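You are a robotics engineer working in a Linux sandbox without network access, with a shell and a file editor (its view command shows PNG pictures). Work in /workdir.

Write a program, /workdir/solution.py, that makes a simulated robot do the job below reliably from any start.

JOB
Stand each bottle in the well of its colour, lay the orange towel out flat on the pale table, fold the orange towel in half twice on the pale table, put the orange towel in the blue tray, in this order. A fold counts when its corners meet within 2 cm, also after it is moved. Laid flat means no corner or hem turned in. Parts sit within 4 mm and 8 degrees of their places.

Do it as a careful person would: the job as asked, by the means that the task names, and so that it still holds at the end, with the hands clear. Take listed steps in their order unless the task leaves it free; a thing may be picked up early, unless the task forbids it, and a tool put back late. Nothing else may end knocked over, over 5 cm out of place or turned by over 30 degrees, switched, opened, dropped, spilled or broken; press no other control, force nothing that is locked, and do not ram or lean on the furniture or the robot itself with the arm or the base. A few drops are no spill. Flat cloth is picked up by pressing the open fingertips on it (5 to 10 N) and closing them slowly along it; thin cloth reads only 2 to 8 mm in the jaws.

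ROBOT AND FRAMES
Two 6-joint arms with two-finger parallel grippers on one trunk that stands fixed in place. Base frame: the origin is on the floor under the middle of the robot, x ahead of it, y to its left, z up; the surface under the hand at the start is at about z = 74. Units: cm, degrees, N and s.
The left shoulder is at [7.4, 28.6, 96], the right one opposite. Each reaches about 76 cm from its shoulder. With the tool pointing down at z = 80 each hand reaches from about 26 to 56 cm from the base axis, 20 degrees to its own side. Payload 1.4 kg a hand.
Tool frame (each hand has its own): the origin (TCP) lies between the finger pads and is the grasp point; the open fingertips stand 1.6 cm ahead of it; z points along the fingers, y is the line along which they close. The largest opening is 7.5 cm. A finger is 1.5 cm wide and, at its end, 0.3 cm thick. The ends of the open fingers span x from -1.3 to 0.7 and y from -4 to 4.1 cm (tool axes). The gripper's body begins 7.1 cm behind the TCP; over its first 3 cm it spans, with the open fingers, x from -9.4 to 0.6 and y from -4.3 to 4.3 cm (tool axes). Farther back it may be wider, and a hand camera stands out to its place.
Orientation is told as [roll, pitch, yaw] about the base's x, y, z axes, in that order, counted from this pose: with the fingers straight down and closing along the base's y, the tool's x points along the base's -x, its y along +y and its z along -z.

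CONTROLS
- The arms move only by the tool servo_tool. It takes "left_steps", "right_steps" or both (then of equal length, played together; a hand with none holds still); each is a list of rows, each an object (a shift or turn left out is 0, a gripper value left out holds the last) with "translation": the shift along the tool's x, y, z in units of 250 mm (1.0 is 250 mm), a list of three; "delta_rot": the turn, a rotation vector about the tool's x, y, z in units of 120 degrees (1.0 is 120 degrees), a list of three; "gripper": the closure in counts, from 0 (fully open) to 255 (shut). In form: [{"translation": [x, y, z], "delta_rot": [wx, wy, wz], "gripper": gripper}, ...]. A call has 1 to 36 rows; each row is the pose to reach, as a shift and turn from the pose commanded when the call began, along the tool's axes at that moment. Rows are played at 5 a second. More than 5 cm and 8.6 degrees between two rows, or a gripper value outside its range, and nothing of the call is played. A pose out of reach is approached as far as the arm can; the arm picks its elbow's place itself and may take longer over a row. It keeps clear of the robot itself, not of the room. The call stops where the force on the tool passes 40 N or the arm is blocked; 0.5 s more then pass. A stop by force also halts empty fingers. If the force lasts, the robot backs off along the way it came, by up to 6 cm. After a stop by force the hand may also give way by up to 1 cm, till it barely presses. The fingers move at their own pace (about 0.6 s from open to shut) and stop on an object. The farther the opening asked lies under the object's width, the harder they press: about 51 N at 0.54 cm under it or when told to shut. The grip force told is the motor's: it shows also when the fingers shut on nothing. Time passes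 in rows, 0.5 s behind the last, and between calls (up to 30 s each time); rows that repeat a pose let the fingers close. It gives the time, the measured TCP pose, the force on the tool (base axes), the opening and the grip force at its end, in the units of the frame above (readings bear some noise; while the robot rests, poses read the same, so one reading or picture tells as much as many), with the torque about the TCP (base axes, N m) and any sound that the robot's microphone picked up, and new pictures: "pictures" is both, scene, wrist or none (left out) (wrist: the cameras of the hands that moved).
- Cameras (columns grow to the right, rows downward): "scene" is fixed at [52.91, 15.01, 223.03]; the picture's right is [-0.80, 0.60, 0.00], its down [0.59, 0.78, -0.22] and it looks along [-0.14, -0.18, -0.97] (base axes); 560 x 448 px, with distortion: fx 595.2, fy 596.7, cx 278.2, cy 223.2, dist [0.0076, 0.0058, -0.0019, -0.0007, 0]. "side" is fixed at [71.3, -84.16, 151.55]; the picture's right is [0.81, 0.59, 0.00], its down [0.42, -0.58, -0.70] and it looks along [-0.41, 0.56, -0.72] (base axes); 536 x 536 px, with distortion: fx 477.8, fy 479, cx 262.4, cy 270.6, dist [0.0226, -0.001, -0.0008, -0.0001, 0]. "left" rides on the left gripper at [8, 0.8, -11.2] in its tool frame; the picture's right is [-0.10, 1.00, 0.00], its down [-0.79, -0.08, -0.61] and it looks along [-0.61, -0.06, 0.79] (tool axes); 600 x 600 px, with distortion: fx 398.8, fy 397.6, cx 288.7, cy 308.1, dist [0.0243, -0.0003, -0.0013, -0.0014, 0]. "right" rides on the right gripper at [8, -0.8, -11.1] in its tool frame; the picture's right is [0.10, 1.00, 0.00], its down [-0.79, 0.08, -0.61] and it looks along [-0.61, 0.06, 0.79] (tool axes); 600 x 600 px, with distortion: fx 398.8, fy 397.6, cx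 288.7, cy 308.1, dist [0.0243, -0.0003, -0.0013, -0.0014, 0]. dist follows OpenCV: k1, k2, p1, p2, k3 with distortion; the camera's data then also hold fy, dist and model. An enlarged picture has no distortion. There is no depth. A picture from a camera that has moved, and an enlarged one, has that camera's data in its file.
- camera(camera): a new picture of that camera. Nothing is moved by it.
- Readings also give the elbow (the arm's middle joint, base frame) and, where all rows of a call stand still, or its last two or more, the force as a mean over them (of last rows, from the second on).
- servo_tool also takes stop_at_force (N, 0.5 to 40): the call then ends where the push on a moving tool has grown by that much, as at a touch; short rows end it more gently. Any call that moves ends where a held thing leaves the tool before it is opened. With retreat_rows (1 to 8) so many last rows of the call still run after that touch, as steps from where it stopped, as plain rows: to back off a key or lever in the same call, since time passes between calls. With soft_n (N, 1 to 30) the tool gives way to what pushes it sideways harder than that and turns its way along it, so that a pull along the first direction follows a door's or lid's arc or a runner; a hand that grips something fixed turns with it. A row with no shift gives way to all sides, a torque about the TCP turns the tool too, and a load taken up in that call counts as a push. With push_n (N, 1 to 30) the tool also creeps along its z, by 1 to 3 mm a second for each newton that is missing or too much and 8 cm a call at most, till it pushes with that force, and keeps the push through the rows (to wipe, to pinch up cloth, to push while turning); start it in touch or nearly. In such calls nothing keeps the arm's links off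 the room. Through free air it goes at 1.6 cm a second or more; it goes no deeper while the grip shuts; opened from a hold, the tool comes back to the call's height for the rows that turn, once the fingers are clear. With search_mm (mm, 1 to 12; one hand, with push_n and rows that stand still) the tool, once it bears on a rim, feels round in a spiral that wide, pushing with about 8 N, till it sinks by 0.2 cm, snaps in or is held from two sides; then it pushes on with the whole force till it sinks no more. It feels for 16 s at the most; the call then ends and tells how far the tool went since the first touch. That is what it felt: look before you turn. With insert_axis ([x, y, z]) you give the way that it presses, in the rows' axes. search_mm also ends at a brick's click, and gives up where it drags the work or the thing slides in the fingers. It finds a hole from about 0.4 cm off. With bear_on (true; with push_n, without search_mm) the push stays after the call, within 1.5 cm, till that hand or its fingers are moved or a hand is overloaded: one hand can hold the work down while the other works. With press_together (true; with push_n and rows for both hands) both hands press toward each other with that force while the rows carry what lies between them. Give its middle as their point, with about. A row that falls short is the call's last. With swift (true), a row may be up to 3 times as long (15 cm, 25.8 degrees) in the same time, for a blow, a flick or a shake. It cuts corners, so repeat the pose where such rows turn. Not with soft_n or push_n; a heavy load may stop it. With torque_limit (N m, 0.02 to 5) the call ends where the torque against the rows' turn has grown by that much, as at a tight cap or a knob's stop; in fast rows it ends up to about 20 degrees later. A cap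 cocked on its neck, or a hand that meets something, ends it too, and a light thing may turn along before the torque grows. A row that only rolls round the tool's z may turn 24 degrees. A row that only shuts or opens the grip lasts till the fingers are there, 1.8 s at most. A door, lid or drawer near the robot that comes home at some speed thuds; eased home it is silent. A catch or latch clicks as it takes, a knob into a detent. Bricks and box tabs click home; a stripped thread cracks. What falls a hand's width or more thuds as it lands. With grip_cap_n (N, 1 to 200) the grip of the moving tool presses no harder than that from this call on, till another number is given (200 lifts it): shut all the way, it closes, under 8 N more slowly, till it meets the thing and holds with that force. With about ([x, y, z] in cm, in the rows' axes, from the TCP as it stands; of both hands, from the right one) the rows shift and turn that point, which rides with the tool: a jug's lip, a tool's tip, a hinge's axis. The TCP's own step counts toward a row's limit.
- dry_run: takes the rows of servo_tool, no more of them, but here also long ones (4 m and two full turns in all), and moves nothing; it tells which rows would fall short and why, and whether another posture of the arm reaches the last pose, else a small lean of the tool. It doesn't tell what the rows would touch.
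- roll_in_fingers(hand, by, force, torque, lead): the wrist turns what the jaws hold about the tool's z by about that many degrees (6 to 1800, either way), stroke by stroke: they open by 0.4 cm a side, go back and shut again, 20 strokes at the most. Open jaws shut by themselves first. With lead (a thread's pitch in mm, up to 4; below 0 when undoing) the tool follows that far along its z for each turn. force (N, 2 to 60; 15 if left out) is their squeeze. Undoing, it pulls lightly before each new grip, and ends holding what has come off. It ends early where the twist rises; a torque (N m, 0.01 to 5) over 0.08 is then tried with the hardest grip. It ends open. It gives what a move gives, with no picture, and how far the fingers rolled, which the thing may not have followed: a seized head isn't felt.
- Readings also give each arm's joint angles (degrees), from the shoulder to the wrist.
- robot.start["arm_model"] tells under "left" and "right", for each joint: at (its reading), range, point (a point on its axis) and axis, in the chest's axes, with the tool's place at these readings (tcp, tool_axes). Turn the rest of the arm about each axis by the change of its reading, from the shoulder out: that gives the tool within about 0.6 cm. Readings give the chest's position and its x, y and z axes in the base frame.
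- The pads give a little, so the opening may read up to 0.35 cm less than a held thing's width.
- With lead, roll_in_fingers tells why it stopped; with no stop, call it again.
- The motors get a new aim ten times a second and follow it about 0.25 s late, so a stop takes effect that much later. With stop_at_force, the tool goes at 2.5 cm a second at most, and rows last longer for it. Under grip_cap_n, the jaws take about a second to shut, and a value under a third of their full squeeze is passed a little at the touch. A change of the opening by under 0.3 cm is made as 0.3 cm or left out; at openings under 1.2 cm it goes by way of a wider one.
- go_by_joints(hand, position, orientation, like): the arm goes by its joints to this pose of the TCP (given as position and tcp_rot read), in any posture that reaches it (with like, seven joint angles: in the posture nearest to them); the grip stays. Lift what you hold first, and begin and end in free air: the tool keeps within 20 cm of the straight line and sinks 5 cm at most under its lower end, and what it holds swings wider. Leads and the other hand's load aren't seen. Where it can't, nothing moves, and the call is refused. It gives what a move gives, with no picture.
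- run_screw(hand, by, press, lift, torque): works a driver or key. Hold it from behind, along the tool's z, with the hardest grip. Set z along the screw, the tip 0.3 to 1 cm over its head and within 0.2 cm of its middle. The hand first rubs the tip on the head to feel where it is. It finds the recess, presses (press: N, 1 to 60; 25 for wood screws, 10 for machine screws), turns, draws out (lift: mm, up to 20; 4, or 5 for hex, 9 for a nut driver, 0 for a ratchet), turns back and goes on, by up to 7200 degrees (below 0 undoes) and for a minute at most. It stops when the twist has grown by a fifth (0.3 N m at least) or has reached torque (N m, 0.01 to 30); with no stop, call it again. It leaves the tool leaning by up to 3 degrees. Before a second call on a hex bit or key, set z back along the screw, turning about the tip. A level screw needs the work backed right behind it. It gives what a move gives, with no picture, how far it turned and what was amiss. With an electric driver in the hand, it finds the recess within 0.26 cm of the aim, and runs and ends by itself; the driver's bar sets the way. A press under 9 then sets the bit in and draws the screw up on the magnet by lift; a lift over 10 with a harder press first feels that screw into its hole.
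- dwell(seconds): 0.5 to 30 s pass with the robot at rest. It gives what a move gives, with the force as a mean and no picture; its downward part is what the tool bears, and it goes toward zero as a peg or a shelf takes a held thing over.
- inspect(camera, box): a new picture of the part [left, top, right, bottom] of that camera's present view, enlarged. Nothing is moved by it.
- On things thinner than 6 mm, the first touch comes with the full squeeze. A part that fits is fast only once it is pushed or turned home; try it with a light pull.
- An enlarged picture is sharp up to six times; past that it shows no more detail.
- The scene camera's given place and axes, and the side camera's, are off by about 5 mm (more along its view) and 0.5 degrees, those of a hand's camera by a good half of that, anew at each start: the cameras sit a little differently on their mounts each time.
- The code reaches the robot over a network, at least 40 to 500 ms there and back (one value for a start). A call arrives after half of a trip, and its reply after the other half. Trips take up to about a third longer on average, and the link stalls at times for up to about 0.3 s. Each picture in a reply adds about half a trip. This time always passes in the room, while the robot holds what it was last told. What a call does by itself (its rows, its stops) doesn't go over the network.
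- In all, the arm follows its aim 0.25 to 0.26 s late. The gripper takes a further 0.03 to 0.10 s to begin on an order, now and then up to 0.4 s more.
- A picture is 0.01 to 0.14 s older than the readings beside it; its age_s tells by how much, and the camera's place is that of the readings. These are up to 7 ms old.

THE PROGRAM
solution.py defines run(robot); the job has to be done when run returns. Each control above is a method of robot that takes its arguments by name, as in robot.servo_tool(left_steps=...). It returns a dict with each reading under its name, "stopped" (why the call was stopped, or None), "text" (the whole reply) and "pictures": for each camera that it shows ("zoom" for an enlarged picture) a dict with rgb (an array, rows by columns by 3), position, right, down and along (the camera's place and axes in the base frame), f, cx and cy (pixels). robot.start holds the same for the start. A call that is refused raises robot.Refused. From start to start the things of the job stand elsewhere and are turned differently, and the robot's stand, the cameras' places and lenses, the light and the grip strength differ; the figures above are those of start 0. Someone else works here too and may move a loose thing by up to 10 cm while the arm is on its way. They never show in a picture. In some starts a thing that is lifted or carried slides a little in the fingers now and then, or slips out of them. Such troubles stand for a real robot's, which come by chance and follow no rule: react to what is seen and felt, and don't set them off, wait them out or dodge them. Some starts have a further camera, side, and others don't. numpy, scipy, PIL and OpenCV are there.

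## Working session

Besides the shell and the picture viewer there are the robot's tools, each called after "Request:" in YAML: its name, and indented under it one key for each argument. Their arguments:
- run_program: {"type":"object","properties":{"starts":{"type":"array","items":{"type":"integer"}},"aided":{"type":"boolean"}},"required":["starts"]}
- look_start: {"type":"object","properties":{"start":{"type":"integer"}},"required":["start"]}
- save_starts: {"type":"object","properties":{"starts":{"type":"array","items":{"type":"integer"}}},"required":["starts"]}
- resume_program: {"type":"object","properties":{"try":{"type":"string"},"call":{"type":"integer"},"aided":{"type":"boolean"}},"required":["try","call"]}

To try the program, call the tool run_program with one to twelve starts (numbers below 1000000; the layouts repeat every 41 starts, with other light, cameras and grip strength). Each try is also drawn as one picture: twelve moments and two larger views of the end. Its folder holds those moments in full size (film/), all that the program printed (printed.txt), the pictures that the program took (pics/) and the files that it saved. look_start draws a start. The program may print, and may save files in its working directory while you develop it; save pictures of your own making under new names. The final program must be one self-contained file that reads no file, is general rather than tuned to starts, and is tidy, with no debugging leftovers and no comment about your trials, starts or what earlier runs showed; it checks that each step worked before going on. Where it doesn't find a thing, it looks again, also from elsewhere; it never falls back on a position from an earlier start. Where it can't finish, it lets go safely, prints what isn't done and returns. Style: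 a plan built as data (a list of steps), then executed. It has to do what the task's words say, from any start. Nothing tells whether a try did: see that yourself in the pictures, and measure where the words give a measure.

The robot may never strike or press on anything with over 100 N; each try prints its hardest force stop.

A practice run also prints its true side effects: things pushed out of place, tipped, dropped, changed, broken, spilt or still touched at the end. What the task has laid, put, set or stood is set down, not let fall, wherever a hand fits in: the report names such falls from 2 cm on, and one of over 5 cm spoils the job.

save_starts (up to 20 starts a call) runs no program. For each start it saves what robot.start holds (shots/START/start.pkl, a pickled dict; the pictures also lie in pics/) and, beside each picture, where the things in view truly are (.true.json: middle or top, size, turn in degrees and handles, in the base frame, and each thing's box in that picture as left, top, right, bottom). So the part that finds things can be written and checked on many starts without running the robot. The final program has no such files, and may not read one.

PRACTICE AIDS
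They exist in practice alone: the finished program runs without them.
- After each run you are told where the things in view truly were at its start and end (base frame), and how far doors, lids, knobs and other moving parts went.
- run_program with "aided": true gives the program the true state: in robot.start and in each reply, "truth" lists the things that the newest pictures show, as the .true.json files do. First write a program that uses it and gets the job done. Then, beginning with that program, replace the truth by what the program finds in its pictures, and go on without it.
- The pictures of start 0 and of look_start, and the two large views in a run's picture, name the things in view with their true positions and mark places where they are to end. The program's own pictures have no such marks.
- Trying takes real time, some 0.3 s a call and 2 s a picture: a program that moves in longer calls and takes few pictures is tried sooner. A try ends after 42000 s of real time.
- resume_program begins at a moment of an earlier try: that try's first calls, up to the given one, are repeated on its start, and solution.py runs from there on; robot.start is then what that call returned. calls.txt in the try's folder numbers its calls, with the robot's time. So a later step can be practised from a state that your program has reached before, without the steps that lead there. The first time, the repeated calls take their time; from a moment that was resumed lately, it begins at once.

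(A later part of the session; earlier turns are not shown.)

```bash
cd /workdir && cat src/p1_base.py
```

```text
"""Stand five bottles in their wells, then flatten, fold and put away a towel.

All lengths are in cm and all angles in degrees, in the robot's base frame.
The arms are first calibrated against the scene camera, using the grain of the table.
run() then builds the plan as a list of steps and carries it out, checking each step.
"""
import contextlib
import itertools
from collections import Counter, namedtuple
from functools import partial

import cv2
import numpy as np
from scipy.ndimage import gaussian_filter1d, minimum_filter1d
from scipy.optimize import least_squares, linear_sum_assignment
from scipy.spatial.transform import Rotation

TABLE_Z = 74.0
UP = np.array([0.0, 0.0, 1.0])
HANDS = {"left": 1, "right": -1}
FINGERS_DOWN = np.diag([-1.0, 1.0, -1.0])
FULL_OPENING = 7.5
FINGERTIP = np.array([-0.1, 0.0, 1.6])
WRIST = np.array([-4.4, 0.0, -16.63])
UPPER_ARM, FOREARM, FOREARM_BEND, WRIST_LINK = 26.4, 25.224, 13.76, 7.4
JOINT_RANGE = np.array([[-140, 140], [-88, 118], [20, 175], [-88, 88], [-88, 88], [-118, 118]])
# The wrist follows only while it is bent by no more than this beyond the elbow.
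WRIST_OVER_ELBOW = 39.0
TRAVEL_Z = 88.0

Pose = namedtuple("Pose", "p R")


class Trouble(Exception):
    """An attempt did not go as planned."""


# ---------------------------------------------------------------- geometry

def turn(axes, degrees):
    return Rotation.from_euler(axes, degrees, degrees=True).as_matrix()


def turn_by(vector):
    turns = Rotation.from_rotvec(np.reshape(vector, (-1, 3)), degrees=True)
    return turns.as_matrix().reshape(*np.shape(vector), 3)


def turn_vector(matrix):
    return Rotation.from_matrix(matrix).as_rotvec(degrees=True)


def norm(v):
    return np.linalg.norm(v, axis=-1)


def unit(v):
    return np.asarray(v, float) / np.maximum(norm(v), 1e-9)[..., None]


def heading(degrees):
    a = np.radians(degrees)
    return np.stack([np.cos(a), np.sin(a), 0 * a], -1)


def bearing(v):
    return np.degrees(np.arctan2(v[..., 1], v[..., 0]))


def wrapped(degrees):
    return (degrees + 180) % 360 - 180


def at_height(p, z):
    p = np.asarray(p, float)
    return np.stack([p[..., 0], p[..., 1], 0 * p[..., 0] + z], -1)


def attitude(yaw, lean=0.0, side=0.0):
    """Axes of a tool turned by yaw, whose fingers lean toward yaw and to the left of that."""
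    yaw, lean, side = np.broadcast_arrays(yaw, lean, side)
    return (turn_by(yaw[..., None] * UP) @ turn_by(np.stack([side, -lean, 0 * yaw], -1))
            @ FINGERS_DOWN)


def yaw_of(R):
    M = R @ FINGERS_DOWN
    return np.degrees(np.arctan2(M[..., 1, 0] - M[..., 0, 1], M[..., 0, 0] + M[..., 1, 1]))


def combinations(*values):
    return np.array(list(itertools.product(*values)), float).T


def tip_pose(tip, R):
    return Pose(np.asarray(tip, float) - R @ FINGERTIP, R)


def frame(origin, facing):
    return Pose(np.asarray(origin, float), turn("z", facing))


def shifted(pose, by):
    return Pose(pose.p + by, pose.R)


def placed(pose, points):
    return pose.p + np.asarray(points, float) @ pose.R.T


def chosen(poses, index):
    return Pose(poses.p[index], poses.R[index])


def stacked(poses):
    return Pose(*map(np.array, zip(*poses)))


def local(pose, points):
    return (points - pose.p) @ pose.R


def circle(radius, z=0.0, count=24):
    return radius * heading(np.arange(count) * 360 / count) + z * UP


def rectangle(length, width):
    return np.array([[1, 1, 0], [-1, 1, 0], [-1, -1, 0], [1, -1, 0]]) * [length / 2, width / 2, 0]


# ---------------------------------------------------------------- arm model

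def shoulder(hand):
    return np.array([6.0, 30.0 * HANDS[hand], 96.0])


def skeleton(hand, q):
    """The elbow, the forearm's end, the wrist's motor and the tool's pose at joint angles q."""
    pitch = q[..., 1] + q[..., 2] + q[..., 3] - 180
    out = heading(q[..., 0])

    def link(length, degrees):
        a = np.radians(degrees)[..., None]
        return length * (np.sin(a) * out + np.cos(a) * UP)

    elbow = shoulder(hand) + 2 * out + link(UPPER_ARM, q[..., 1])
    end = elbow + link(FOREARM, q[..., 1] + q[..., 2] - FOREARM_BEND)
    wrist = end - link(WRIST_LINK, pitch)
    R = (turn_by(q[..., :1] * UP) @ turn_by(np.multiply.outer(pitch, [0, 1, 0]))
         @ turn_by(q[..., 4:5] * [1, 0, 0]) @ turn_by(q[..., 5:] * UP) @ FINGERS_DOWN)
    return elbow, end, wrist + link(6.3, pitch + 90), Pose(wrist - R @ WRIST, R)


def forward(hand, q):
    return skeleton(hand, np.asarray(q, float))[3]


def inverse(hand, pose):
    """Joint angles for a pose; one that is too far away gives a straight elbow."""
    w = pose.p + pose.R @ WRIST - shoulder(hand)
    swing = bearing(w)
    M = turn_by(-swing[..., None] * UP) @ pose.R @ FINGERS_DOWN
    pitch = np.arctan2(M[..., 0, 2], M[..., 2, 2])
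    tilt = -np.arcsin(np.clip(M[..., 1, 2], -1, 1))
    roll = np.arctan2(M[..., 1, 0], M[..., 1, 1])
    r = norm(w[..., :2]) + WRIST_LINK * np.sin(pitch) - 2
    z = w[..., 2] + WRIST_LINK * np.cos(pitch)
    cosine = (r * r + z * z - UPPER_ARM ** 2 - FOREARM ** 2) / (2 * UPPER_ARM * FOREARM)
    bend = np.arccos(np.clip(cosine, -1, 1))
    lift = np.arctan2(r, z) - np.arctan2(FOREARM * np.sin(bend), UPPER_ARM + FOREARM * np.cos(bend))
    bend = bend + np.radians(FOREARM_BEND)
    return np.degrees(np.stack(
        [np.radians(swing), lift, bend, np.pi + pitch - lift - bend, tilt, roll], -1))


def joint_slack(q):
    """Degrees left before the first joint comes to its end; below 0 is out of reach."""
    return np.minimum(np.minimum(q - JOINT_RANGE[:, 0], JOINT_RANGE[:, 1] - q).min(-1),
                      WRIST_OVER_ELBOW + q[..., 2] - q[..., 3])


def joint_errors(q, errors):
    """True minus read joint angles: six zero offsets, and the sag of four joints."""
    lift, fore, pitch, tilt = np.radians(
        [q[..., 1], q[..., 1] + q[..., 2] - FOREARM_BEND, q[..., 1:4].sum(-1) - 180, q[..., 4]])
    lever = np.sin(fore) - 0.35 * np.sin(pitch)
    load = np.stack([0 * lift, (np.sin(lift) + lever) / 2, lever, -np.sin(pitch),
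                     -np.sin(tilt) * np.cos(pitch), 0 * lift], -1)
    return errors[:6] + load * np.r_[0, errors[6:10], 0]


# Six joint offsets, four sags, and the shift and turn of the hand camera on its mount.
USUAL_ERRORS = np.r_[np.zeros(6), 0, 0.45, 0.55, 0.13, np.zeros(6)]
ERROR_SPREAD = np.r_[1.2, 0.7, 0.9, 2, 2, 2, [0.25] * 4, [0.22] * 3, [0.25] * 3]


class Arm:
    """One arm: converts between true poses and those that its motors read and are told."""

    def __init__(self, hand, reading):
        self.hand = hand
        self.errors = USUAL_ERRORS
        self.take(reading)
        self.told = self.read
        view = View.of(reading["pictures"][hand])
        self.mount = Pose(local(self.read, view.pose.p), self.read.R.T @ view.pose.R)
        self.camera = View(view.rgb, view.K, self.mount)

    def take(self, reading):
        self.read = Pose(np.array(reading[self.hand + "_position"], float),
                         turn("xyz", reading[self.hand + "_tcp_rot"]) @ FINGERS_DOWN)
        self.opening = reading[self.hand + "_grip_width"]
        self.force = np.array(reading[self.hand + "_force"], float)

    def truly(self, pose, errors=None):
        q = inverse(self.hand, pose)
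        return forward(self.hand, q + joint_errors(q, self.errors if errors is None else errors))

    def joints_for(self, pose):
        q = inverse(self.hand, pose)
        return q - joint_errors(q, self.errors)

    def slack(self, pose):
        return joint_slack(self.joints_for(pose))

    def command(self, pose):
        """The pose to tell the motors so that the tool truly comes to this one, or nearest."""
        q = self.joints_for(pose)
        bend = max(0, JOINT_RANGE[2, 0] - q[2], (q[3] - q[2] - WRIST_OVER_ELBOW) / 1.5)
        q[1:4] += [-bend / 2, bend, -bend / 2]
        return forward(self.hand, np.clip(q, *(JOINT_RANGE + [0.3, -0.3]).T))

    def camera_pose(self, read, errors):
        tool = self.truly(read, errors)
        return Pose(tool.p + tool.R @ (self.mount.p + errors[10:13]),
                    tool.R @ turn_by(errors[13:16]) @ self.mount.R)

    @property
    def pose(self):
        return self.truly(self.read)

    @property
    def aim(self):
        return self.truly(self.told)

    @property
    def tip(self):
        return placed(self.pose, FINGERTIP)

    def between(self, a, b, fractions):
        """Poses on the way from a to b: straight where the joints allow it."""
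        t = np.asarray(fractions)[:, None]
        line = a.p + t * (b.p - a.p)
        straight = Pose(line, a.R @ turn_by(t * turn_vector(a.R.T @ b.R)))
        qa, qb = inverse(self.hand, a), inverse(self.hand, b)
        swung = forward(self.hand, qa + t * (qb - qa))
        least = min(0.2, joint_slack(qa), joint_slack(qb)) - 0.1
        for way in (straight, Pose(line, swung.R)):
            if joint_slack(inverse(self.hand, way)).min() >= least:
                return way
        return swung


# ---------------------------------------------------------------- pictures

class Grid:
    """A level raster: its rows run along x and its columns along y."""

    def __init__(self, low, high, step):
        self.low, self.step = np.array(low[:2], float), step
        self.shape = tuple(np.ceil((np.array(high[:2]) - self.low) / step).astype(int))

    @classmethod
    def around(cls, centre, radius, step):
        return cls(np.asarray(centre) - radius, np.asarray(centre) + radius, step)

    def point(self, cells, z=TABLE_Z):
        return at_height(self.low + self.step * np.asarray(cells, float), z)

    def points(self, z=TABLE_Z):
        return self.point(np.moveaxis(np.indices(self.shape), 0, -1), z)

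    def corners(self, z=TABLE_Z):
        return self.point(np.array([[0, 0], [0, 1], [1, 1], [1, 0]]) * self.shape, z)

    def pixel(self, points):
        return ((np.asarray(points)[..., :2] - self.low) / self.step)[..., ::-1]


class View:
    """A picture freed of distortion, with the pose of its camera."""

    def __init__(self, rgb, K, pose):
        self.rgb, self.K, self.pose = rgb, K, pose
        self.balance = np.ones(3)

    @classmethod
    def of(cls, picture):
        K = np.array([[picture["f"], 0, picture["cx"]],
                      [0, picture.get("fy", picture["f"]), picture["cy"]], [0, 0, 1]], float)
        rgb = np.ascontiguousarray(picture["rgb"], np.uint8)
        if picture.get("dist") is not None:
            rgb = cv2.undistort(rgb, K, np.array(picture["dist"], float))
        axes = np.array([picture[k] for k in ("right", "down", "along")], float).T
        return cls(rgb, K, Pose(np.array(picture["position"], float), axes))

    def pixel(self, points):
        seen = local(self.pose, np.asarray(points, float)) @ self.K.T
        return seen[..., :2] / np.maximum(seen[..., 2:], 1e-3)

    def point(self, pixels, z):
        ray = at_height(pixels, 1) @ np.linalg.inv(self.K).T @ self.pose.R.T
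        return self.pose.p + ray * (z - self.pose.p[2]) / np.minimum(ray[..., 2:], -1e-3)

    def table_points(self):
        return self.point(np.indices(self.rgb.shape[1::-1]).T, TABLE_Z)

    def shows(self, points, border=0):
        px = self.pixel(points)
        return np.all((px >= border) & (px < np.array(self.rgb.shape[1::-1]) - 1 - border), -1)

    def from_above(self, image, grid, z=TABLE_Z):
        """The image, as it falls on a grid at height z."""
        H = self.K @ self.pose.R.T @ np.c_[[0, grid.step, 0], [grid.step, 0, 0],
                                           grid.point([0, 0], z) - self.pose.p]
        flat = cv2.warpPerspective(image, H, grid.shape[::-1],
                                   flags=cv2.INTER_LINEAR | cv2.WARP_INVERSE_MAP)
        rows, columns = np.ogrid[:grid.shape[0], :grid.shape[1]]
        flat[H[2, 0] * columns + H[2, 1] * rows + H[2, 2] < 1] = 0
        return flat


def sample(image, pixels):
    pixels = np.asarray(pixels, np.float32)
    flat = pixels.reshape(-1, pixels.shape[-2] if pixels.ndim > 1 else 1, 2)
    values = cv2.remap(np.asarray(image, np.float32), flat, None, cv2.INTER_LINEAR)
    return values.reshape(pixels.shape[:-1] + image.shape[2:])


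def blurred(image, sigma):
    return cv2.GaussianBlur(np.asarray(image, np.float32), (0, 0), sigma)


def morph(mask, operation, radius):
    disc = cv2.getStructuringElement(cv2.MORPH_ELLIPSE, (2 * radius + 1,) * 2)
    return cv2.morphologyEx(mask.astype(np.uint8), operation, disc) > 0


def hull_mask(shape, pixels):
    mask = np.zeros(shape[:2], np.uint8)
    corners = np.round(np.clip(pixels, -9000, 9000)).astype(np.int32).reshape(-1, 2)
    return cv2.fillConvexPoly(mask, cv2.convexHull(corners), 1) > 0


def patches(mask, least=1):
    """The connected parts of a mask with at least so many pixels, the largest first."""
    count, labels, stats, _ = cv2.connectedComponentsWithStats(mask.astype(np.uint8))
    areas = stats[:, cv2.CC_STAT_AREA]
    return [labels == k for k in 1 + np.argsort(-areas[1:count])[:12] if areas[k] >= least]


# ---------------------------------------------------------------- the robot

OUT_OF_REACH = "out of reach"


class Rig:
    """The robot's controls in terms of true poses and calibrated views."""

    def __init__(self, robot):
        self.robot = robot
        self.arms = {hand: Arm(hand, robot.start) for hand in HANDS}
        self.scene = View.of(robot.start["pictures"]["scene"])
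        self.balance = {camera: np.ones(3) for camera in ("scene", *HANDS)}

    def call(self, control, **arguments):
        try:
            reply = getattr(self.robot, control)(**arguments)
        except self.robot.Refused as refusal:
            raise Trouble(f"{control} was refused: {refusal}") from None
        for arm in self.arms.values():
            if arm.hand + "_position" in reply:
                arm.take(reply)
        return reply

    def look(self, points):
        """An enlarged scene picture that takes in these points."""
        px = self.scene.pixel(points)
        size = np.array(self.scene.rgb.shape[1::-1])
        span = size * np.clip((np.ptp(px, axis=0) / size).max(), 1 / 6, 1)
        corner = np.clip((px.min(0) + px.max(0) - span) / 2, 0, size - span)
        if span[0] > 0.9 * size[0]:
            picture = self.call("camera", camera="scene")["pictures"]["scene"]
        else:
            box = [int(v) for v in (*corner, *(corner + span))]
            picture = self.call("inspect", camera="scene", box=box)["pictures"]["zoom"]
        view = View.of(picture)
        view.pose, view.balance = self.scene.pose, self.balance["scene"]
        dbg_view(self, view, "scene")  #dbg
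        return view

    def look_around(self, centre, radius):
        return self.look(centre + circle(radius))

    def hand_view(self, hand):
        view = View.of(self.call("camera", camera=hand)["pictures"][hand])
        arm = self.arms[hand]
        view.pose, view.balance = arm.camera_pose(arm.read, arm.errors), self.balance[hand]
        dbg_view(self, view, hand)  #dbg
        return view

    def commands(self, ways, speed):
        """For each hand, the poses to tell it row by row so that it passes its waypoints."""
        rows = {hand: [] for hand in ways}
        now = {hand: self.arms[hand].told for hand in ways}

        def told(hand, goal, count):
            arm = self.arms[hand]
            return arm.between(now[hand], arm.command(goal), np.linspace(0, 1, count + 1))

        def excess(leg):
            angles = norm(turn_vector(leg.R[:-1].transpose(0, 2, 1) @ leg.R[1:]))
            return max(norm(np.diff(leg.p, axis=0)).max() / min(speed / 5, 4.8), angles.max() / 8.3)

        for goals in zip(*ways.values()):
            count = 12
            for attempt in range(6):
                legs = [told(hand, goal, count) for hand, goal in zip(ways, goals)]
                worst = max(map(excess, legs))
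                if attempt and worst <= 1:
                    break
                count = max(1, int(np.ceil(count * worst)))
            for hand, leg in zip(ways, legs):
                rows[hand] += [Pose(p, R) for p, R in zip(leg.p[1:], leg.R[1:])]
                now[hand] = rows[hand][-1]
        return rows

    def steps(self, hand, poses, openings=None):
        origin = self.arms[hand].told
        steps = [{"translation": (local(origin, pose.p) / 25).tolist(),
                  "delta_rot": (turn_vector(origin.R.T @ pose.R) / 120).tolist()} for pose in poses]
        for step, opening in zip(steps, [] if openings is None else openings):
            step["gripper"] = int(round(255 * np.clip(1 - opening / FULL_OPENING, 0, 1)))
        return steps

    def move(self, ways, speed=23.0, opening=None, rest=0, loaded=False, **options):
        """Lead hands through their waypoints together; gives the reason if that was cut short.

        opening is one width for all rows, or a list of widths for the first rows.
        loaded tells that the hands press or pull, and so may rest away from their aim.
        """
        rows = self.commands(ways, speed)
        count = max(len(next(iter(rows.values()))), np.size(opening)) + rest
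        rows = {hand: poses + poses[-1:] * (count - len(poses)) for hand, poses in rows.items()}
        if opening is not None:
            opening = np.pad(np.atleast_1d(opening), (0, count), "edge")
        for first in range(0, count, 36):
            part = slice(first, first + 36)
            widths = None if opening is None else opening[part]
            steps = {hand + "_steps": self.steps(hand, rows[hand][part], widths) for hand in rows}
            reply = self.call("servo_tool", **steps, **options)
            stopped = OUT_OF_REACH if OUT_OF_REACH in reply["text"] else reply["stopped"]
            for hand in rows:
                arm, goal = self.arms[hand], rows[hand][part][-1]
                if norm(arm.read.p - goal.p) > 1.5 and not (stopped or loaded or options):
                    self.call("dwell", seconds=0.8)
                dbg_move(self, hand, goal, reply, options)  #dbg
                missed = (norm(arm.read.p - goal.p) > 0.45
                          or norm(turn_vector(goal.R.T @ arm.read.R)) > 1.5)
                unturned = norm(turn_vector(goal.R.T @ arm.told.R)) < 1
                if stopped or "push_n" in options or missed and not loaded:
                    arm.told = Pose(arm.read.p, goal.R if options and unturned else arm.read.R)
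                else:
                    arm.told = goal
            if stopped:
                return stopped
        return None

    def travel(self, ways, **options):
        """A move that has to run to its end."""
        stopped = self.move(ways, **options)
        if stopped:
            raise Trouble(stopped)

    def go(self, hand, *poses, **options):
        self.travel({hand: poses}, **options)

    def settle(self, hand, goal, tolerance):
        """Make up for what friction and sag leave between a hand and its goal, short of a touch."""
        arm = self.arms[hand]
        for _ in range(4):
            miss, twist = goal.p - arm.pose.p, turn_vector(goal.R @ arm.pose.R.T)
            there = norm(miss * [1, 1, 0.5]) < tolerance and norm(twist) < 12 * tolerance
            if there or miss[2] < -0.25 and arm.force[2] > 5:
                break
            self.go(hand, Pose(arm.aim.p + 0.8 * miss, turn_by(0.6 * twist) @ arm.aim.R))

    def set_jaws(self, hands, opening, **options):
        return self.move({hand: [self.arms[hand].aim] for hand in hands}, opening=opening,
                         **options)

    def allows(self, hand, poses):
        """Whether the robot's own check finds these poses in reach, one after the other."""
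        arm = self.arms[hand]
        steps = self.steps(hand, [arm.command(pose) for pose in poses])
        try:
            text = self.call("dry_run", **{hand + "_steps": steps})["text"]
        except Trouble:
            return False
        dbg("dry run", poses[-1].p, text)  #dbg
        return "fall short" not in text
```

```bash
cd /workdir && cat src/p2_reach.py src/p7_cloth.py src/p6_towel_see.py
```

```text
# ---------------------------------------------------------------- reaching past things

Box = namedtuple("Box", "pose half rounding")


def ball(centre, radius):
    return Box(Pose(centre, np.eye(3)), np.zeros(3), radius)


def box_distance(box, points):
    over = np.abs(local(box.pose, points)) - box.half
    return norm(np.maximum(over, 0)) + np.minimum(over.max(-1), 0) - box.rounding


# The plate that bears the arms, the mast between them, and the unseen corner behind the left one.
OWN_BODY = [Box(frame([0, 0, 82.5], 0), np.array([16.7, 60, 3.7]), 0),
            Box(frame([-6, 0, 125], 0), np.array([4, 3, 40]), 2),
            Box(frame([-20, 46, 120], 0), np.array([20, 6, 30]), 0)]
ARM_RADIUS = 4.6
# Distance from the fingertip, and the finger's breadth and thickness there.
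FINGER_SHAPE = [(0.15, 1.5, 0.3), (1, 1.9, 0.45), (2, 2.4, 0.7), (3, 3.5, 1), (4, 4.8, 1.4),
                (5.5, 7, 2.2)]
# Balls (x, y, z, radius) for the gripper's body, its motor, the wrist and the camera.
HAND_BULK = ([(x, y, -7.4, 1.5) for x in (-0.8, -4.4, -8) for y in (-3.1, 0, 3.1)]
             + [(-4.4, 0, -11.5, 3.3), (*WRIST, 3.5), (4, 0, -11.5, 1.5), (8.9, 0, -12.3, 2.3)])
# A few large balls for the room that the hands leave each other.
HAND_ROOM = [(0, 0, -1, 3.5), (-4.8, 0, -7.5, 8.3), (*WRIST, 4), (8.9, 0, -12.3, 4.2)]


def hand_balls(opening=None):
    """Balls that stand for a hand; without an opening, for shut fingers and only coarsely."""
    if opening is None:
        return [(0, 0, 0.6, 1), (-1, 0, -3, 2.2)] + HAND_BULK
    return [(0.7 - thick / 2 - share * (broad - thick), side * (opening + thick) / 2,
             FINGERTIP[2] - back, thick / 2) for back, broad, thick in FINGER_SHAPE
            for share in (0, 0.5, 1) for side in (-1, 1)] + HAND_BULK


def arm_balls(hand, poses, balls):
    """Centres and radii of a hand's balls in these poses, and of seven more for the forearm."""
    balls = np.array(balls, float)
    elbow, end, motor, _ = skeleton(hand, inverse(hand, poses))
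    centres = poses.p[..., None, :] + balls[:, :3] @ np.swapaxes(poses.R, -1, -2)
    return (np.concatenate([centres, motor[..., None, :], np.linspace(end, elbow, 6, axis=-2)], -2),
            np.r_[balls[:, 3], [3.8] * 7])


def clearance(hand, poses, obstacles, opening=None, other=None):
    """For each pose, the least gap to the table, the obstacles, the robot and the other hand."""
    centres, radii = arm_balls(hand, poses, hand_balls(opening))
    gaps = [box_distance(box, centres) - radii for box in OWN_BODY + obstacles]
    gaps.append((centres[..., 2] - TABLE_Z - radii)[..., -7 - len(HAND_BULK):])
    near = centres[..., :-7, :] - shoulder(hand)
    for link in (centres[..., -1:, :] - shoulder(hand), -10 * UP):
        share = np.clip((near * link).sum(-1) / (link * link).sum(-1), 0, 1)
        gaps.append(norm(near - share[..., None] * link) - ARM_RADIUS - radii[:-7])
    if other is not None:
        centres, radii = arm_balls(hand, poses, HAND_ROOM)
        others, sizes = arm_balls(opposite(hand), other, HAND_ROOM)
        gaps.append((norm(centres[..., None, :] - others) - sizes).min(-1) - radii)
    return np.min([gap.min(-1) for gap in gaps], axis=0)


def opposite(hand):
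    return "right" if hand == "left" else "left"


def tightness(gap):
    return np.where(gap > 0.15, 5 * np.clip(1 - gap / 2.5, 0, 1) ** 2, np.inf)


def awkwardness(rig, hand, poses, obstacles, opening=None, other=None):
    """A cost for each pose that rises near obstacles and the joints' ends, to infinity."""
    slack = rig.arms[hand].slack(poses)
    cost = np.where(slack > 1.5, 4 * np.clip(1 - slack / 14, 0, 1) ** 2, np.inf)
    fit = np.isfinite(cost)
    if fit.any():
        cost[fit] += tightness(clearance(hand, chosen(poses, fit), obstacles, opening, other))
    return cost


def swing(hand, a, b, count):
    """Waypoints from pose a to pose b, with all joints turning evenly."""
    return [forward(hand, q)
            for q in np.linspace(inverse(hand, a), inverse(hand, b), count + 1)[1:]]


def route(rig, hand, goal, obstacles):
    """Six waypoints that take a raised hand to a raised goal, clear of the obstacles."""
    arm = rig.arms[hand]
    straight = arm.between(arm.aim, goal, np.arange(1, 7) / 6)
    ends = inverse(hand, stacked([arm.aim, goal]))
    ways = [swing(hand, arm.aim, goal, 6), [chosen(straight, k) for k in range(6)]]
    for facing in (-20 * HANDS[hand], ends[:, 0].mean()):
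        ahead = forward(hand, [facing, 12, 96, 62, 0, ends[:, 5].mean()])
        ways.append(swing(hand, arm.aim, ahead, 3) + swing(hand, ahead, goal, 3))

    def risk(way):
        poses = stacked([pose for a, b in zip([arm.aim] + way, way) for pose in swing(hand, a, b, 2)])
        room = np.minimum(clearance(hand, poses, obstacles, arm.opening),
                          3 + poses.p[:, 2] - min(arm.aim.p[2], goal.p[2], TRAVEL_Z + 3))
        return round(np.sum(np.maximum(1.5 - room, 0) ** 3))

    return min(ways, key=risk)


def approach(rig, goals, obstacles, **options):
    """Take raised hands to raised goals: together, or else one after the other."""
    def ways(hands):
        return {hand: route(rig, hand, goals[hand], obstacles) for hand in hands}

    stopped = rig.move(ways(goals), **options)
    if stopped == OUT_OF_REACH and len(goals) > 1:
        for hand in (*goals, *goals):
            stopped = rig.move(ways([hand]), **options)
    if stopped or any(norm(rig.arms[hand].pose.p - goals[hand].p) > 2 for hand in goals):
        raise Trouble(stopped or "the arms are in each other's way")


def descend(rig, hand, goal, tolerance):
    """Ease a hand straight down to its goal."""
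    above = rig.arms[hand].pose.p[2] - goal.p[2]
    if above > 2:
        rig.go(hand, *(shifted(goal, z * UP) for z in (0.6 * above, 1.2, 0)))
    rig.settle(hand, goal, tolerance)


def raise_hands(rig, obstacles, hands=tuple(HANDS)):
    """Draw low hands up to the height at which they pass over everything."""
    ways = {}
    for hand in hands:
        arm = rig.arms[hand]
        rise = TRAVEL_Z - placed(arm.aim, FINGERTIP)[2]
        if rise > 1:
            shift = at_height(combinations((-6, -3, 0, 3, 6), (-6, -3, 0, 3, 6)).T, rise)
            turns = np.tile(arm.aim.R, (len(shift), 1, 1))
            cost = norm(shift[:, :2]) + sum(np.minimum(awkwardness(
                rig, hand, Pose(arm.aim.p + share * shift, turns), obstacles, arm.opening), 30)
                for share in (0.3, 0.6, 1))
            ways[hand] = [shifted(arm.aim, shift[cost.argmin()])]
    if ways and rig.move(ways):
        for hand, way in ways.items():
            rig.move({hand: way})


# Joint angles that hold an arm over the robot's own plate, or folded back behind it.
RESTING = {
    "left": [(-60, -3, 103, 70, 0, 0), (-85, -3, 103, 70, 0, 0), (-10, -55, 135, -60, 0, 0)],
    "right": [(-50, -3, 103, 70, 0, 0), (-90, -3, 103, 70, 0, 0), (-115, -3, 103, 70, 0, 0)],
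}


def make_way(rig, hand, obstacles):
    """Rest a raised hand on its own side, unless it is there already."""
    if HANDS[hand] * rig.arms[hand].pose.p[1] < 25:
        rest = max(RESTING[hand], key=lambda q: -abs(q[0] - 40 * HANDS[hand]))
        approach(rig, {hand: forward(hand, rest)}, obstacles)


def hidden_by(hand, pose, eye, points):
    """Which points an arm in this pose hides from the eye."""
    centres, radii = arm_balls(hand, pose, hand_balls())
    centres = np.vstack([centres, np.linspace(centres[-1], shoulder(hand), 6)]) - eye
    widths = np.arcsin(np.minimum((np.r_[radii, [ARM_RADIUS] * 6] + 1.5) / norm(centres), 1))
    return (unit(points - eye) @ unit(centres).T > np.cos(widths)).any(-1)


def behind_arms(rig, points):
    return np.any([hidden_by(hand, arm.pose, rig.scene.pose.p, points)
                   for hand, arm in rig.arms.items()], axis=0)


def clear_view(rig, points, obstacles, hands=tuple(HANDS)):
    """Rest those arms that hide any of these points from the scene camera; they must be raised."""
    ways = {}
    for hand in hands:
        now = inverse(hand, rig.arms[hand].aim)
        best = min([now] + RESTING[hand], key=lambda q: 1e-4 * np.abs(now - q).max()
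                   + hidden_by(hand, forward(hand, q), rig.scene.pose.p, points).mean())
        if best is not now:
            ways[hand] = route(rig, hand, forward(hand, best), obstacles)
    if ways:
        rig.travel(ways)


# ---------------------------------------------------------------- handling cloth

EMPTY_JAWS = 0.12
SPLAY = 36.0
TILTS = combinations(*[range(-105, 106, 15)] * 3).T
TILTS = TILTS[norm(TILTS) <= 106]
PLATE_BERTH = OWN_BODY[0]._replace(rounding=1.5)

# One finger pins the cloth at the anchor. The other starts outside it, lower by the tilt, and
# sweeps along the bearing inward. Without drift, both sweep toward each other.
Pinch = namedtuple("Pinch", "anchor inward opening tilt drift", defaults=[1])


def best_pair(poses, costs):
    """The least cost for one or both hands, and the pose or row of poses that each takes for it."""
    if len(poses) == 1:
        (hand, total), = costs.items()
        return total.min(), {hand: chosen(poses[hand], total.argmin())}
    few = {hand: np.argsort(costs[hand])[:90] for hand in HANDS}
    (left, radii), (right, _) = (arm_balls(hand, chosen(poses[hand], few[hand]), HAND_ROOM)
                                 for hand in HANDS)
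    gap = norm(left[:, None, ..., :7, None, :] - right[..., None, :7, :]) - radii[:7, None] - radii[:7]
    total = (costs["left"][few["left"], None] + costs["right"][few["right"]]
             + tightness(gap.reshape(*gap.shape[:2], -1).min(-1)))
    picks = np.unravel_index(total.argmin(), total.shape)
    return total.min(), {hand: chosen(poses[hand], few[hand][k]) for hand, k in zip(HANDS, picks)}


def to_inner_finger(pinch, R):
    return R[..., 1] * np.sign(R[..., 1] @ heading(pinch.inward))[..., None]


def closed_to(pinch, pose, width):
    """The pose at which jaws that have closed to this width keep to the anchor and to the table."""
    drift = pinch.drift * (pinch.opening - width) / 2
    return shifted(pose, drift * to_inner_finger(pinch, pose.R) * [1, 1, -1])


def plan_pinches(rig, pinches, obstacles, freedom, then=None):
    """The cost and the hands' poses for their pinches.

    freedom tells how far the jaws may turn, and then gives each hand a motion that is to follow.
    """
    off, flip, lean = combinations(freedom * np.arange(-2, 3) / 1.5, (90, -90), range(-36, 43, 6))
    poses, costs, obstacles = {}, {}, obstacles + [PLATE_BERTH]
    for hand, pinch in pinches.items():
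        R = (attitude(pinch.inward + flip + off, 0, -np.sign(flip) * pinch.tilt)
             @ turn_by(np.outer(lean, [0, -1, 0])))
        tips = pinch.anchor - pinch.opening / 2 * to_inner_finger(pinch, R)
        # A leaning finger stands on one corner of its end.
        tips += 0.5 * R[..., 0] * np.clip(3 * R[:, 2:, 0], -1, 1)
        poses[hand] = low = tip_pose(tips, R)
        other = rig.arms[opposite(hand)].aim if len(pinches) == 1 else None
        costs[hand] = (off / freedom) ** 2 + (lean / 25) ** 2 + sum(
            awkwardness(rig, hand, shifted(low, z * UP), obstacles, pinch.opening, other) / 2
            for z in (0, 7, TRAVEL_Z - pinch.anchor[2]))
        if then:
            later = awkwardness(rig, hand, joined(then[hand], low), obstacles)
            change = np.hypot(np.subtract.outer(off + flip, off + flip), np.subtract.outer(lean, lean))
            costs[hand] += np.minimum((later + (change / 20) ** 2).min(1), 30)
    return best_pair(poses, costs)


def hover(rig, poses, obstacles, opening):
    """Bring open hands a little over their poses, from above."""
    approach(rig, {hand: aloft(pose) for hand, pose in poses.items()}, obstacles, opening=opening)
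    rig.travel({hand: [shifted(pose, z * UP) for z in (7, 5)] for hand, pose in poses.items()})


def gather(rig, pinches, poses):
    """Press open fingertips on the cloth, and close them along it."""
    first = next(iter(poses))
    opening = pinches[first].opening
    widths = np.r_[[opening] * 4, np.arange(opening, 1.2, -0.5), 0]
    # Rows in which a hand stands still would each wait for the fingers.
    ways = {hand: [shifted(closed_to(pinches[hand], pose, width), 0.12 * (1 - k % 2) * pose.R[:, 0])
                   for k, width in enumerate(widths)] for hand, pose in poses.items()}
    down = unit(sum(-UP @ pose.R for pose in poses.values()))
    if rig.move(ways, opening=widths, push_n=6, insert_axis=down.tolist()):
        rig.set_jaws(poses, 0.0, push_n=6, insert_axis=down.tolist())


def pinch_cloth(rig, pinches, poses, together=False):
    """Pinch cloth up from above; gives the point of it that each hand pinned."""
    rig.travel({hand: [shifted(pose, z * UP) for z in (2.5, 1, 0)] for hand, pose in poses.items()},
               loaded=True)
    for group in [poses] if together else [{hand: pose} for hand, pose in poses.items()]:
        gather(rig, pinches, group)
    pinned = {hand: rig.arms[hand].tip for hand in poses}
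    rig.travel({hand: [Pose(rig.arms[hand].pose.p + 3.5 * UP, pose.R)]
                for hand, pose in poses.items()}, speed=8)
    check_hold(rig, poses)
    return pinned


def holding(rig):
    return [hand for hand, arm in rig.arms.items() if EMPTY_JAWS < arm.opening < 3]


def check_hold(rig, hands):
    for hand in hands:
        if hand not in holding(rig):
            raise Trouble(f"the {hand} hand holds no cloth")


def pursue(rig, ways, **options):
    """Lead hands through their waypoints, going on where a pose between two of them falls short."""
    hand = next(iter(ways))
    for _ in range(4):
        path = stacked([rig.arms[hand].aim] + ways[hand]).p
        stopped = rig.move(ways, **options)
        if stopped != OUT_OF_REACH:
            break
        away = norm(path - rig.arms[hand].pose.p)
        passed = np.argmin(away[:-1] + away[1:] - norm(np.diff(path, axis=0)))
        ways = {name: way[passed:] for name, way in ways.items()}
    return stopped


def carry(rig, stations, obstacles, pitching=0.5, **options):
    """Lead held cloth through stations.

    A station is ({hand: the fingertip's place with the tool's axes}, how far these may turn).
    pitching is what a turn about the line between the hands costs, as against other turns.
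    """
    poses = {hand: arm.aim for hand, arm in rig.arms.items()}
    ways, obstacles = {hand: [] for hand in stations[0][0]}, obstacles + [PLATE_BERTH]
    for tips, freedom in stations:
        between = unit(tips["left"].p - tips["right"].p) if len(tips) > 1 else np.zeros(3)
        turned = (norm(TILTS) ** 2 + (pitching - 1) * (TILTS @ between) ** 2) / freedom ** 2
        choices, costs = {}, {}
        for hand, tip in tips.items():
            choices[hand] = tip_pose(tip.p, turn_by(TILTS) @ tip.R)
            motion = norm(inverse(hand, choices[hand]) - inverse(hand, poses[hand]))
            other = None if len(tips) > 1 else poses[opposite(hand)]
            costs[hand] = (turned + (motion / 120) ** 2
                           + awkwardness(rig, hand, choices[hand], obstacles, other=other))
        cost, best = best_pair(choices, costs)
        dbg("  carry", [(h[0], tips[h].p, turn_vector(best[h].R @ tips[h].R.T).round()) for h in tips], cost)  #dbg
        if np.isinf(cost):
            raise Trouble("the cloth cannot be carried there")
        poses.update(best)
        for hand in tips:
            ways[hand].append(best[hand])
    stopped = pursue(rig, ways, loaded=len(ways) > 1, **options)
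    if stopped and (stopped == OUT_OF_REACH or "stop_at_force" not in options):
        raise Trouble(stopped)
    check_hold(rig, ways)


def station(yaws, line, ahead, height, span, splay, freedom, lean=0.0):
    """Hands over a line on the table; splay turns their jaws toward the corners' diagonals."""
    return {hand: Pose(placed(line, [ahead, HANDS[hand] * span / 2, height]),
                       line.R @ turn("y", -lean) @ attitude(yaw + HANDS[hand] * splay))
            for hand, yaw in yaws.items()}, freedom


def yaw_to_cloth(pinch, pose):
    return 90 * np.sign(wrapped(yaw_of(pose.R) - pinch.inward))


def let_go(rig, outward, obstacles, dabs=()):
    """Open the jaws with the inner fingers at rest, and leave each the way that its hem points.

    On their way these fingers dab the hem down, at the given distances.
    """
    aims, widths = {hand: rig.arms[hand].aim for hand in outward}, np.arange(1.5, 5.6)

    def leg(hand, width, along, rise):
        aim = aims[hand]
        drift = aim.R[:, 1] * np.sign(aim.R[:, 1] @ outward[hand])
        pose = shifted(aim, drift * (width - 0.5) / 2 + along * outward[hand] + rise * UP)
        lowest = placed(pose, FINGERTIP)[2] - abs(drift[2]) * width / 2
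        return shifted(pose, max(TABLE_Z + 0.9 - lowest, 0) * UP)

    def room_along(hand, way):
        return min(clearance(hand, stacked(way), obstacles + [PLATE_BERTH], widths[-1]).min(), 0.3)

    rig.move({hand: [leg(hand, w, 0, 0) for w in widths] for hand in aims}, opening=widths, loaded=True)
    # A hem that is to be dabbed at its very end is first left free to spring open.
    path = [(0, 2.2), (dabs[0] - 1, 1)] if dabs and dabs[0] > 1 else []
    path += [(at + 0.2 * k, rise) for at in dabs for k, rise in enumerate((0.2, -1.1, -1.1, 0.3))]
    path += [(dabs[-1] + 1, 2), (dabs[-1] + 1.2, 4)] if dabs else [(0.6, 0.3), (1, 2), (1.5, 4)]
    rig.move({hand: max(([leg(hand, widths[-1], share * along, rise) for along, rise in path]
                         for share in (1, 0.5, 0)), key=partial(room_along, hand)) for hand in aims},
             speed=8, loaded=True)
    raise_hands(rig, obstacles, outward)


# ---------------------------------------------------------------- seeing the towel

TOWEL_LENGTH, TOWEL_WIDTH, LAYER = 44.8, 29.8, 0.6
# Points of the outline, anticlockwise and a quarter of a cm apart, and which of them are truly
# the towel's edge rather than that of the picture or of an arm.
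Outline = namedtuple("Outline", "points sure")
# inward halves the corner; flaw is near 0 where it is square and sharp, with straight sides.
Corner = namedtuple("Corner", "point inward angle flaw")
# Corners and sides run anticlockwise from the near left; ragged is the outline's distance from them.
Sheet = namedtuple("Sheet", "pose corners sides ragged")


def find_towel(view, hidden, height=LAYER):
    """The towel's outline in a view; hidden tells which points of the table cannot be seen."""
    orange = coloured(view, "orange")
    parts = patches(morph(mask_from_above(view, orange, TABLE), cv2.MORPH_OPEN, 3), 900)
    if not parts:
        raise Trouble("the orange towel is not in sight")
    extent = TABLE.point(np.argwhere(parts[0]))
    grid = Grid(extent.min(0) - 5, extent.max(0) + 5, 0.08)
    mask = morph(mask_from_above(view, orange, grid, TABLE_Z + 0.7 * height), cv2.MORPH_OPEN, 2)
    contours = cv2.findContours(mask.astype(np.uint8), cv2.RETR_EXTERNAL, cv2.CHAIN_APPROX_NONE)[0]
    points = smoothed(grid.point(max(contours, key=cv2.contourArea)[:, 0, ::-1]), 2)
    along = np.r_[0, np.cumsum(norm(np.diff(points, axis=0)))]
    points = np.stack([np.interp(np.arange(0, along[-1], 0.25), along, v) for v in points.T], -1)
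    beside = points + 0.7 * unit(np.cross(np.roll(points, -2, 0) - np.roll(points, 2, 0), UP))
    on_wood = minimum_filter1d(sample(wooden(view), view.pixel(beside)), 7, mode="wrap") > 0.9
    return Outline(points, view.shows(points, 4) & (on_wood | ~hidden(points)))


def smoothed(loop, sigma):
    return gaussian_filter1d(loop, sigma, axis=0, mode="wrap")


def area_within(points):
    return np.cross(points, np.roll(points, -1, 0))[:, 2].sum() / 2


def find_corners(outline):
    """All places where the outline juts out."""
    loop = smoothed(outline.points, 1.2)
    near, middle, far = (np.array([np.roll(loop, -k, 0), np.roll(loop, k, 0)]) for k in (4, 10, 16))
    sides = unit(far - near)
    angle = (bearing(sides[1]) - bearing(sides[0])) % 360
    bent = norm(np.cross(middle - near, sides)).sum(0)
    blunt = norm(np.cross(outline.points - near, sides)).sum(0)
    flaw = ((angle - 88) / 15) ** 2 + (bent / 0.2) ** 2 + (np.maximum(blunt - 0.25, 0) / 0.3) ** 2
    jut = (bearing(middle[1] - loop) - bearing(middle[0] - loop)) % 360
    peaks = ((jut == minimum_filter1d(jut, 21, mode="wrap")) & (jut < 155)
             & minimum_filter1d(outline.sure, 17, mode="wrap"))
    inward = unit(np.cross(UP, middle[0] - middle[1]))
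    return [Corner(outline.points[k], inward[k], angle[k], flaw[k]) for k in np.flatnonzero(peaks)]


def edge_between(left, right):
    """A frame in the middle of an edge, with its y toward the left end."""
    return frame(at_height((left + right) / 2, TABLE_Z), bearing(left - right) - 90)


def fit_sheet(outline):
    """The four-sided figure that is nearest to an outline."""
    facing = (cv2.minAreaRect(outline.points[:, :2].astype(np.float32))[2] + 45) % 90 - 45
    corners = outline.points[(outline.points @ heading(facing + 135 + 90 * np.arange(4)).T).argmax(0)]
    sides = np.roll(corners, -1, 0) - corners
    inside = np.cross(unit(sides), outline.points[:, None] - corners)[..., 2].min(1)
    facing = bearing(sides[1] - sides[3] + np.cross(UP, sides[0] - sides[2]))
    return Sheet(frame(corners.mean(0), facing), corners, norm(sides), abs(inside).max())


def find_far_edge(outline, near, width):
    """The frame of the edge that stays on the table while the one at near is lifted."""
    points = outline.points[outline.sure]
    points = points[local(near, points)[:, 0] > 12]
    if len(points) < 40:
        raise Trouble("the towel's far edge is not in sight")
    guess = Pose(placed(near, [np.percentile(local(near, points)[:, 0], 85), 0, 0]), near.R)
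    points = points[local(guess, points)[:, 0] > -9]
    spread = np.array([5, 2, 0, 0, 0, 8])

    def misses(values):
        seen = local(moved(guess, values * spread), points)
        return np.r_[np.maximum(seen[:, 0], abs(seen[:, 1]) - width / 2) / 0.3, values]

    return moved(guess, spread * least_squares(misses, np.zeros(6), loss="soft_l1").x)


def find_crease(outline, far, width, depths):
    """How much farther than depths a crease lies from the far edge, at its left and right end."""
    x, y = local(far, outline.points[outline.sure])[:, :2].T
    behind = -x - np.interp(-y, [-width / 2, width / 2], depths)
    along = (abs(behind) < 3) & (abs(y) < width / 2 - 2)
    if along.sum() < 16:
        return np.zeros(2)

    def misses(line):
        return np.r_[(line[0] + line[1] * y - behind)[along] / 0.3, line[1] / 0.01]

    middle, slope = least_squares(misses, [0, 0], loss="soft_l1").x
    dbg("crease", along.sum(), middle + slope * width * np.array([0.5, -0.5]))  #dbg
    return middle + slope * width * np.array([0.4, -0.4])
```

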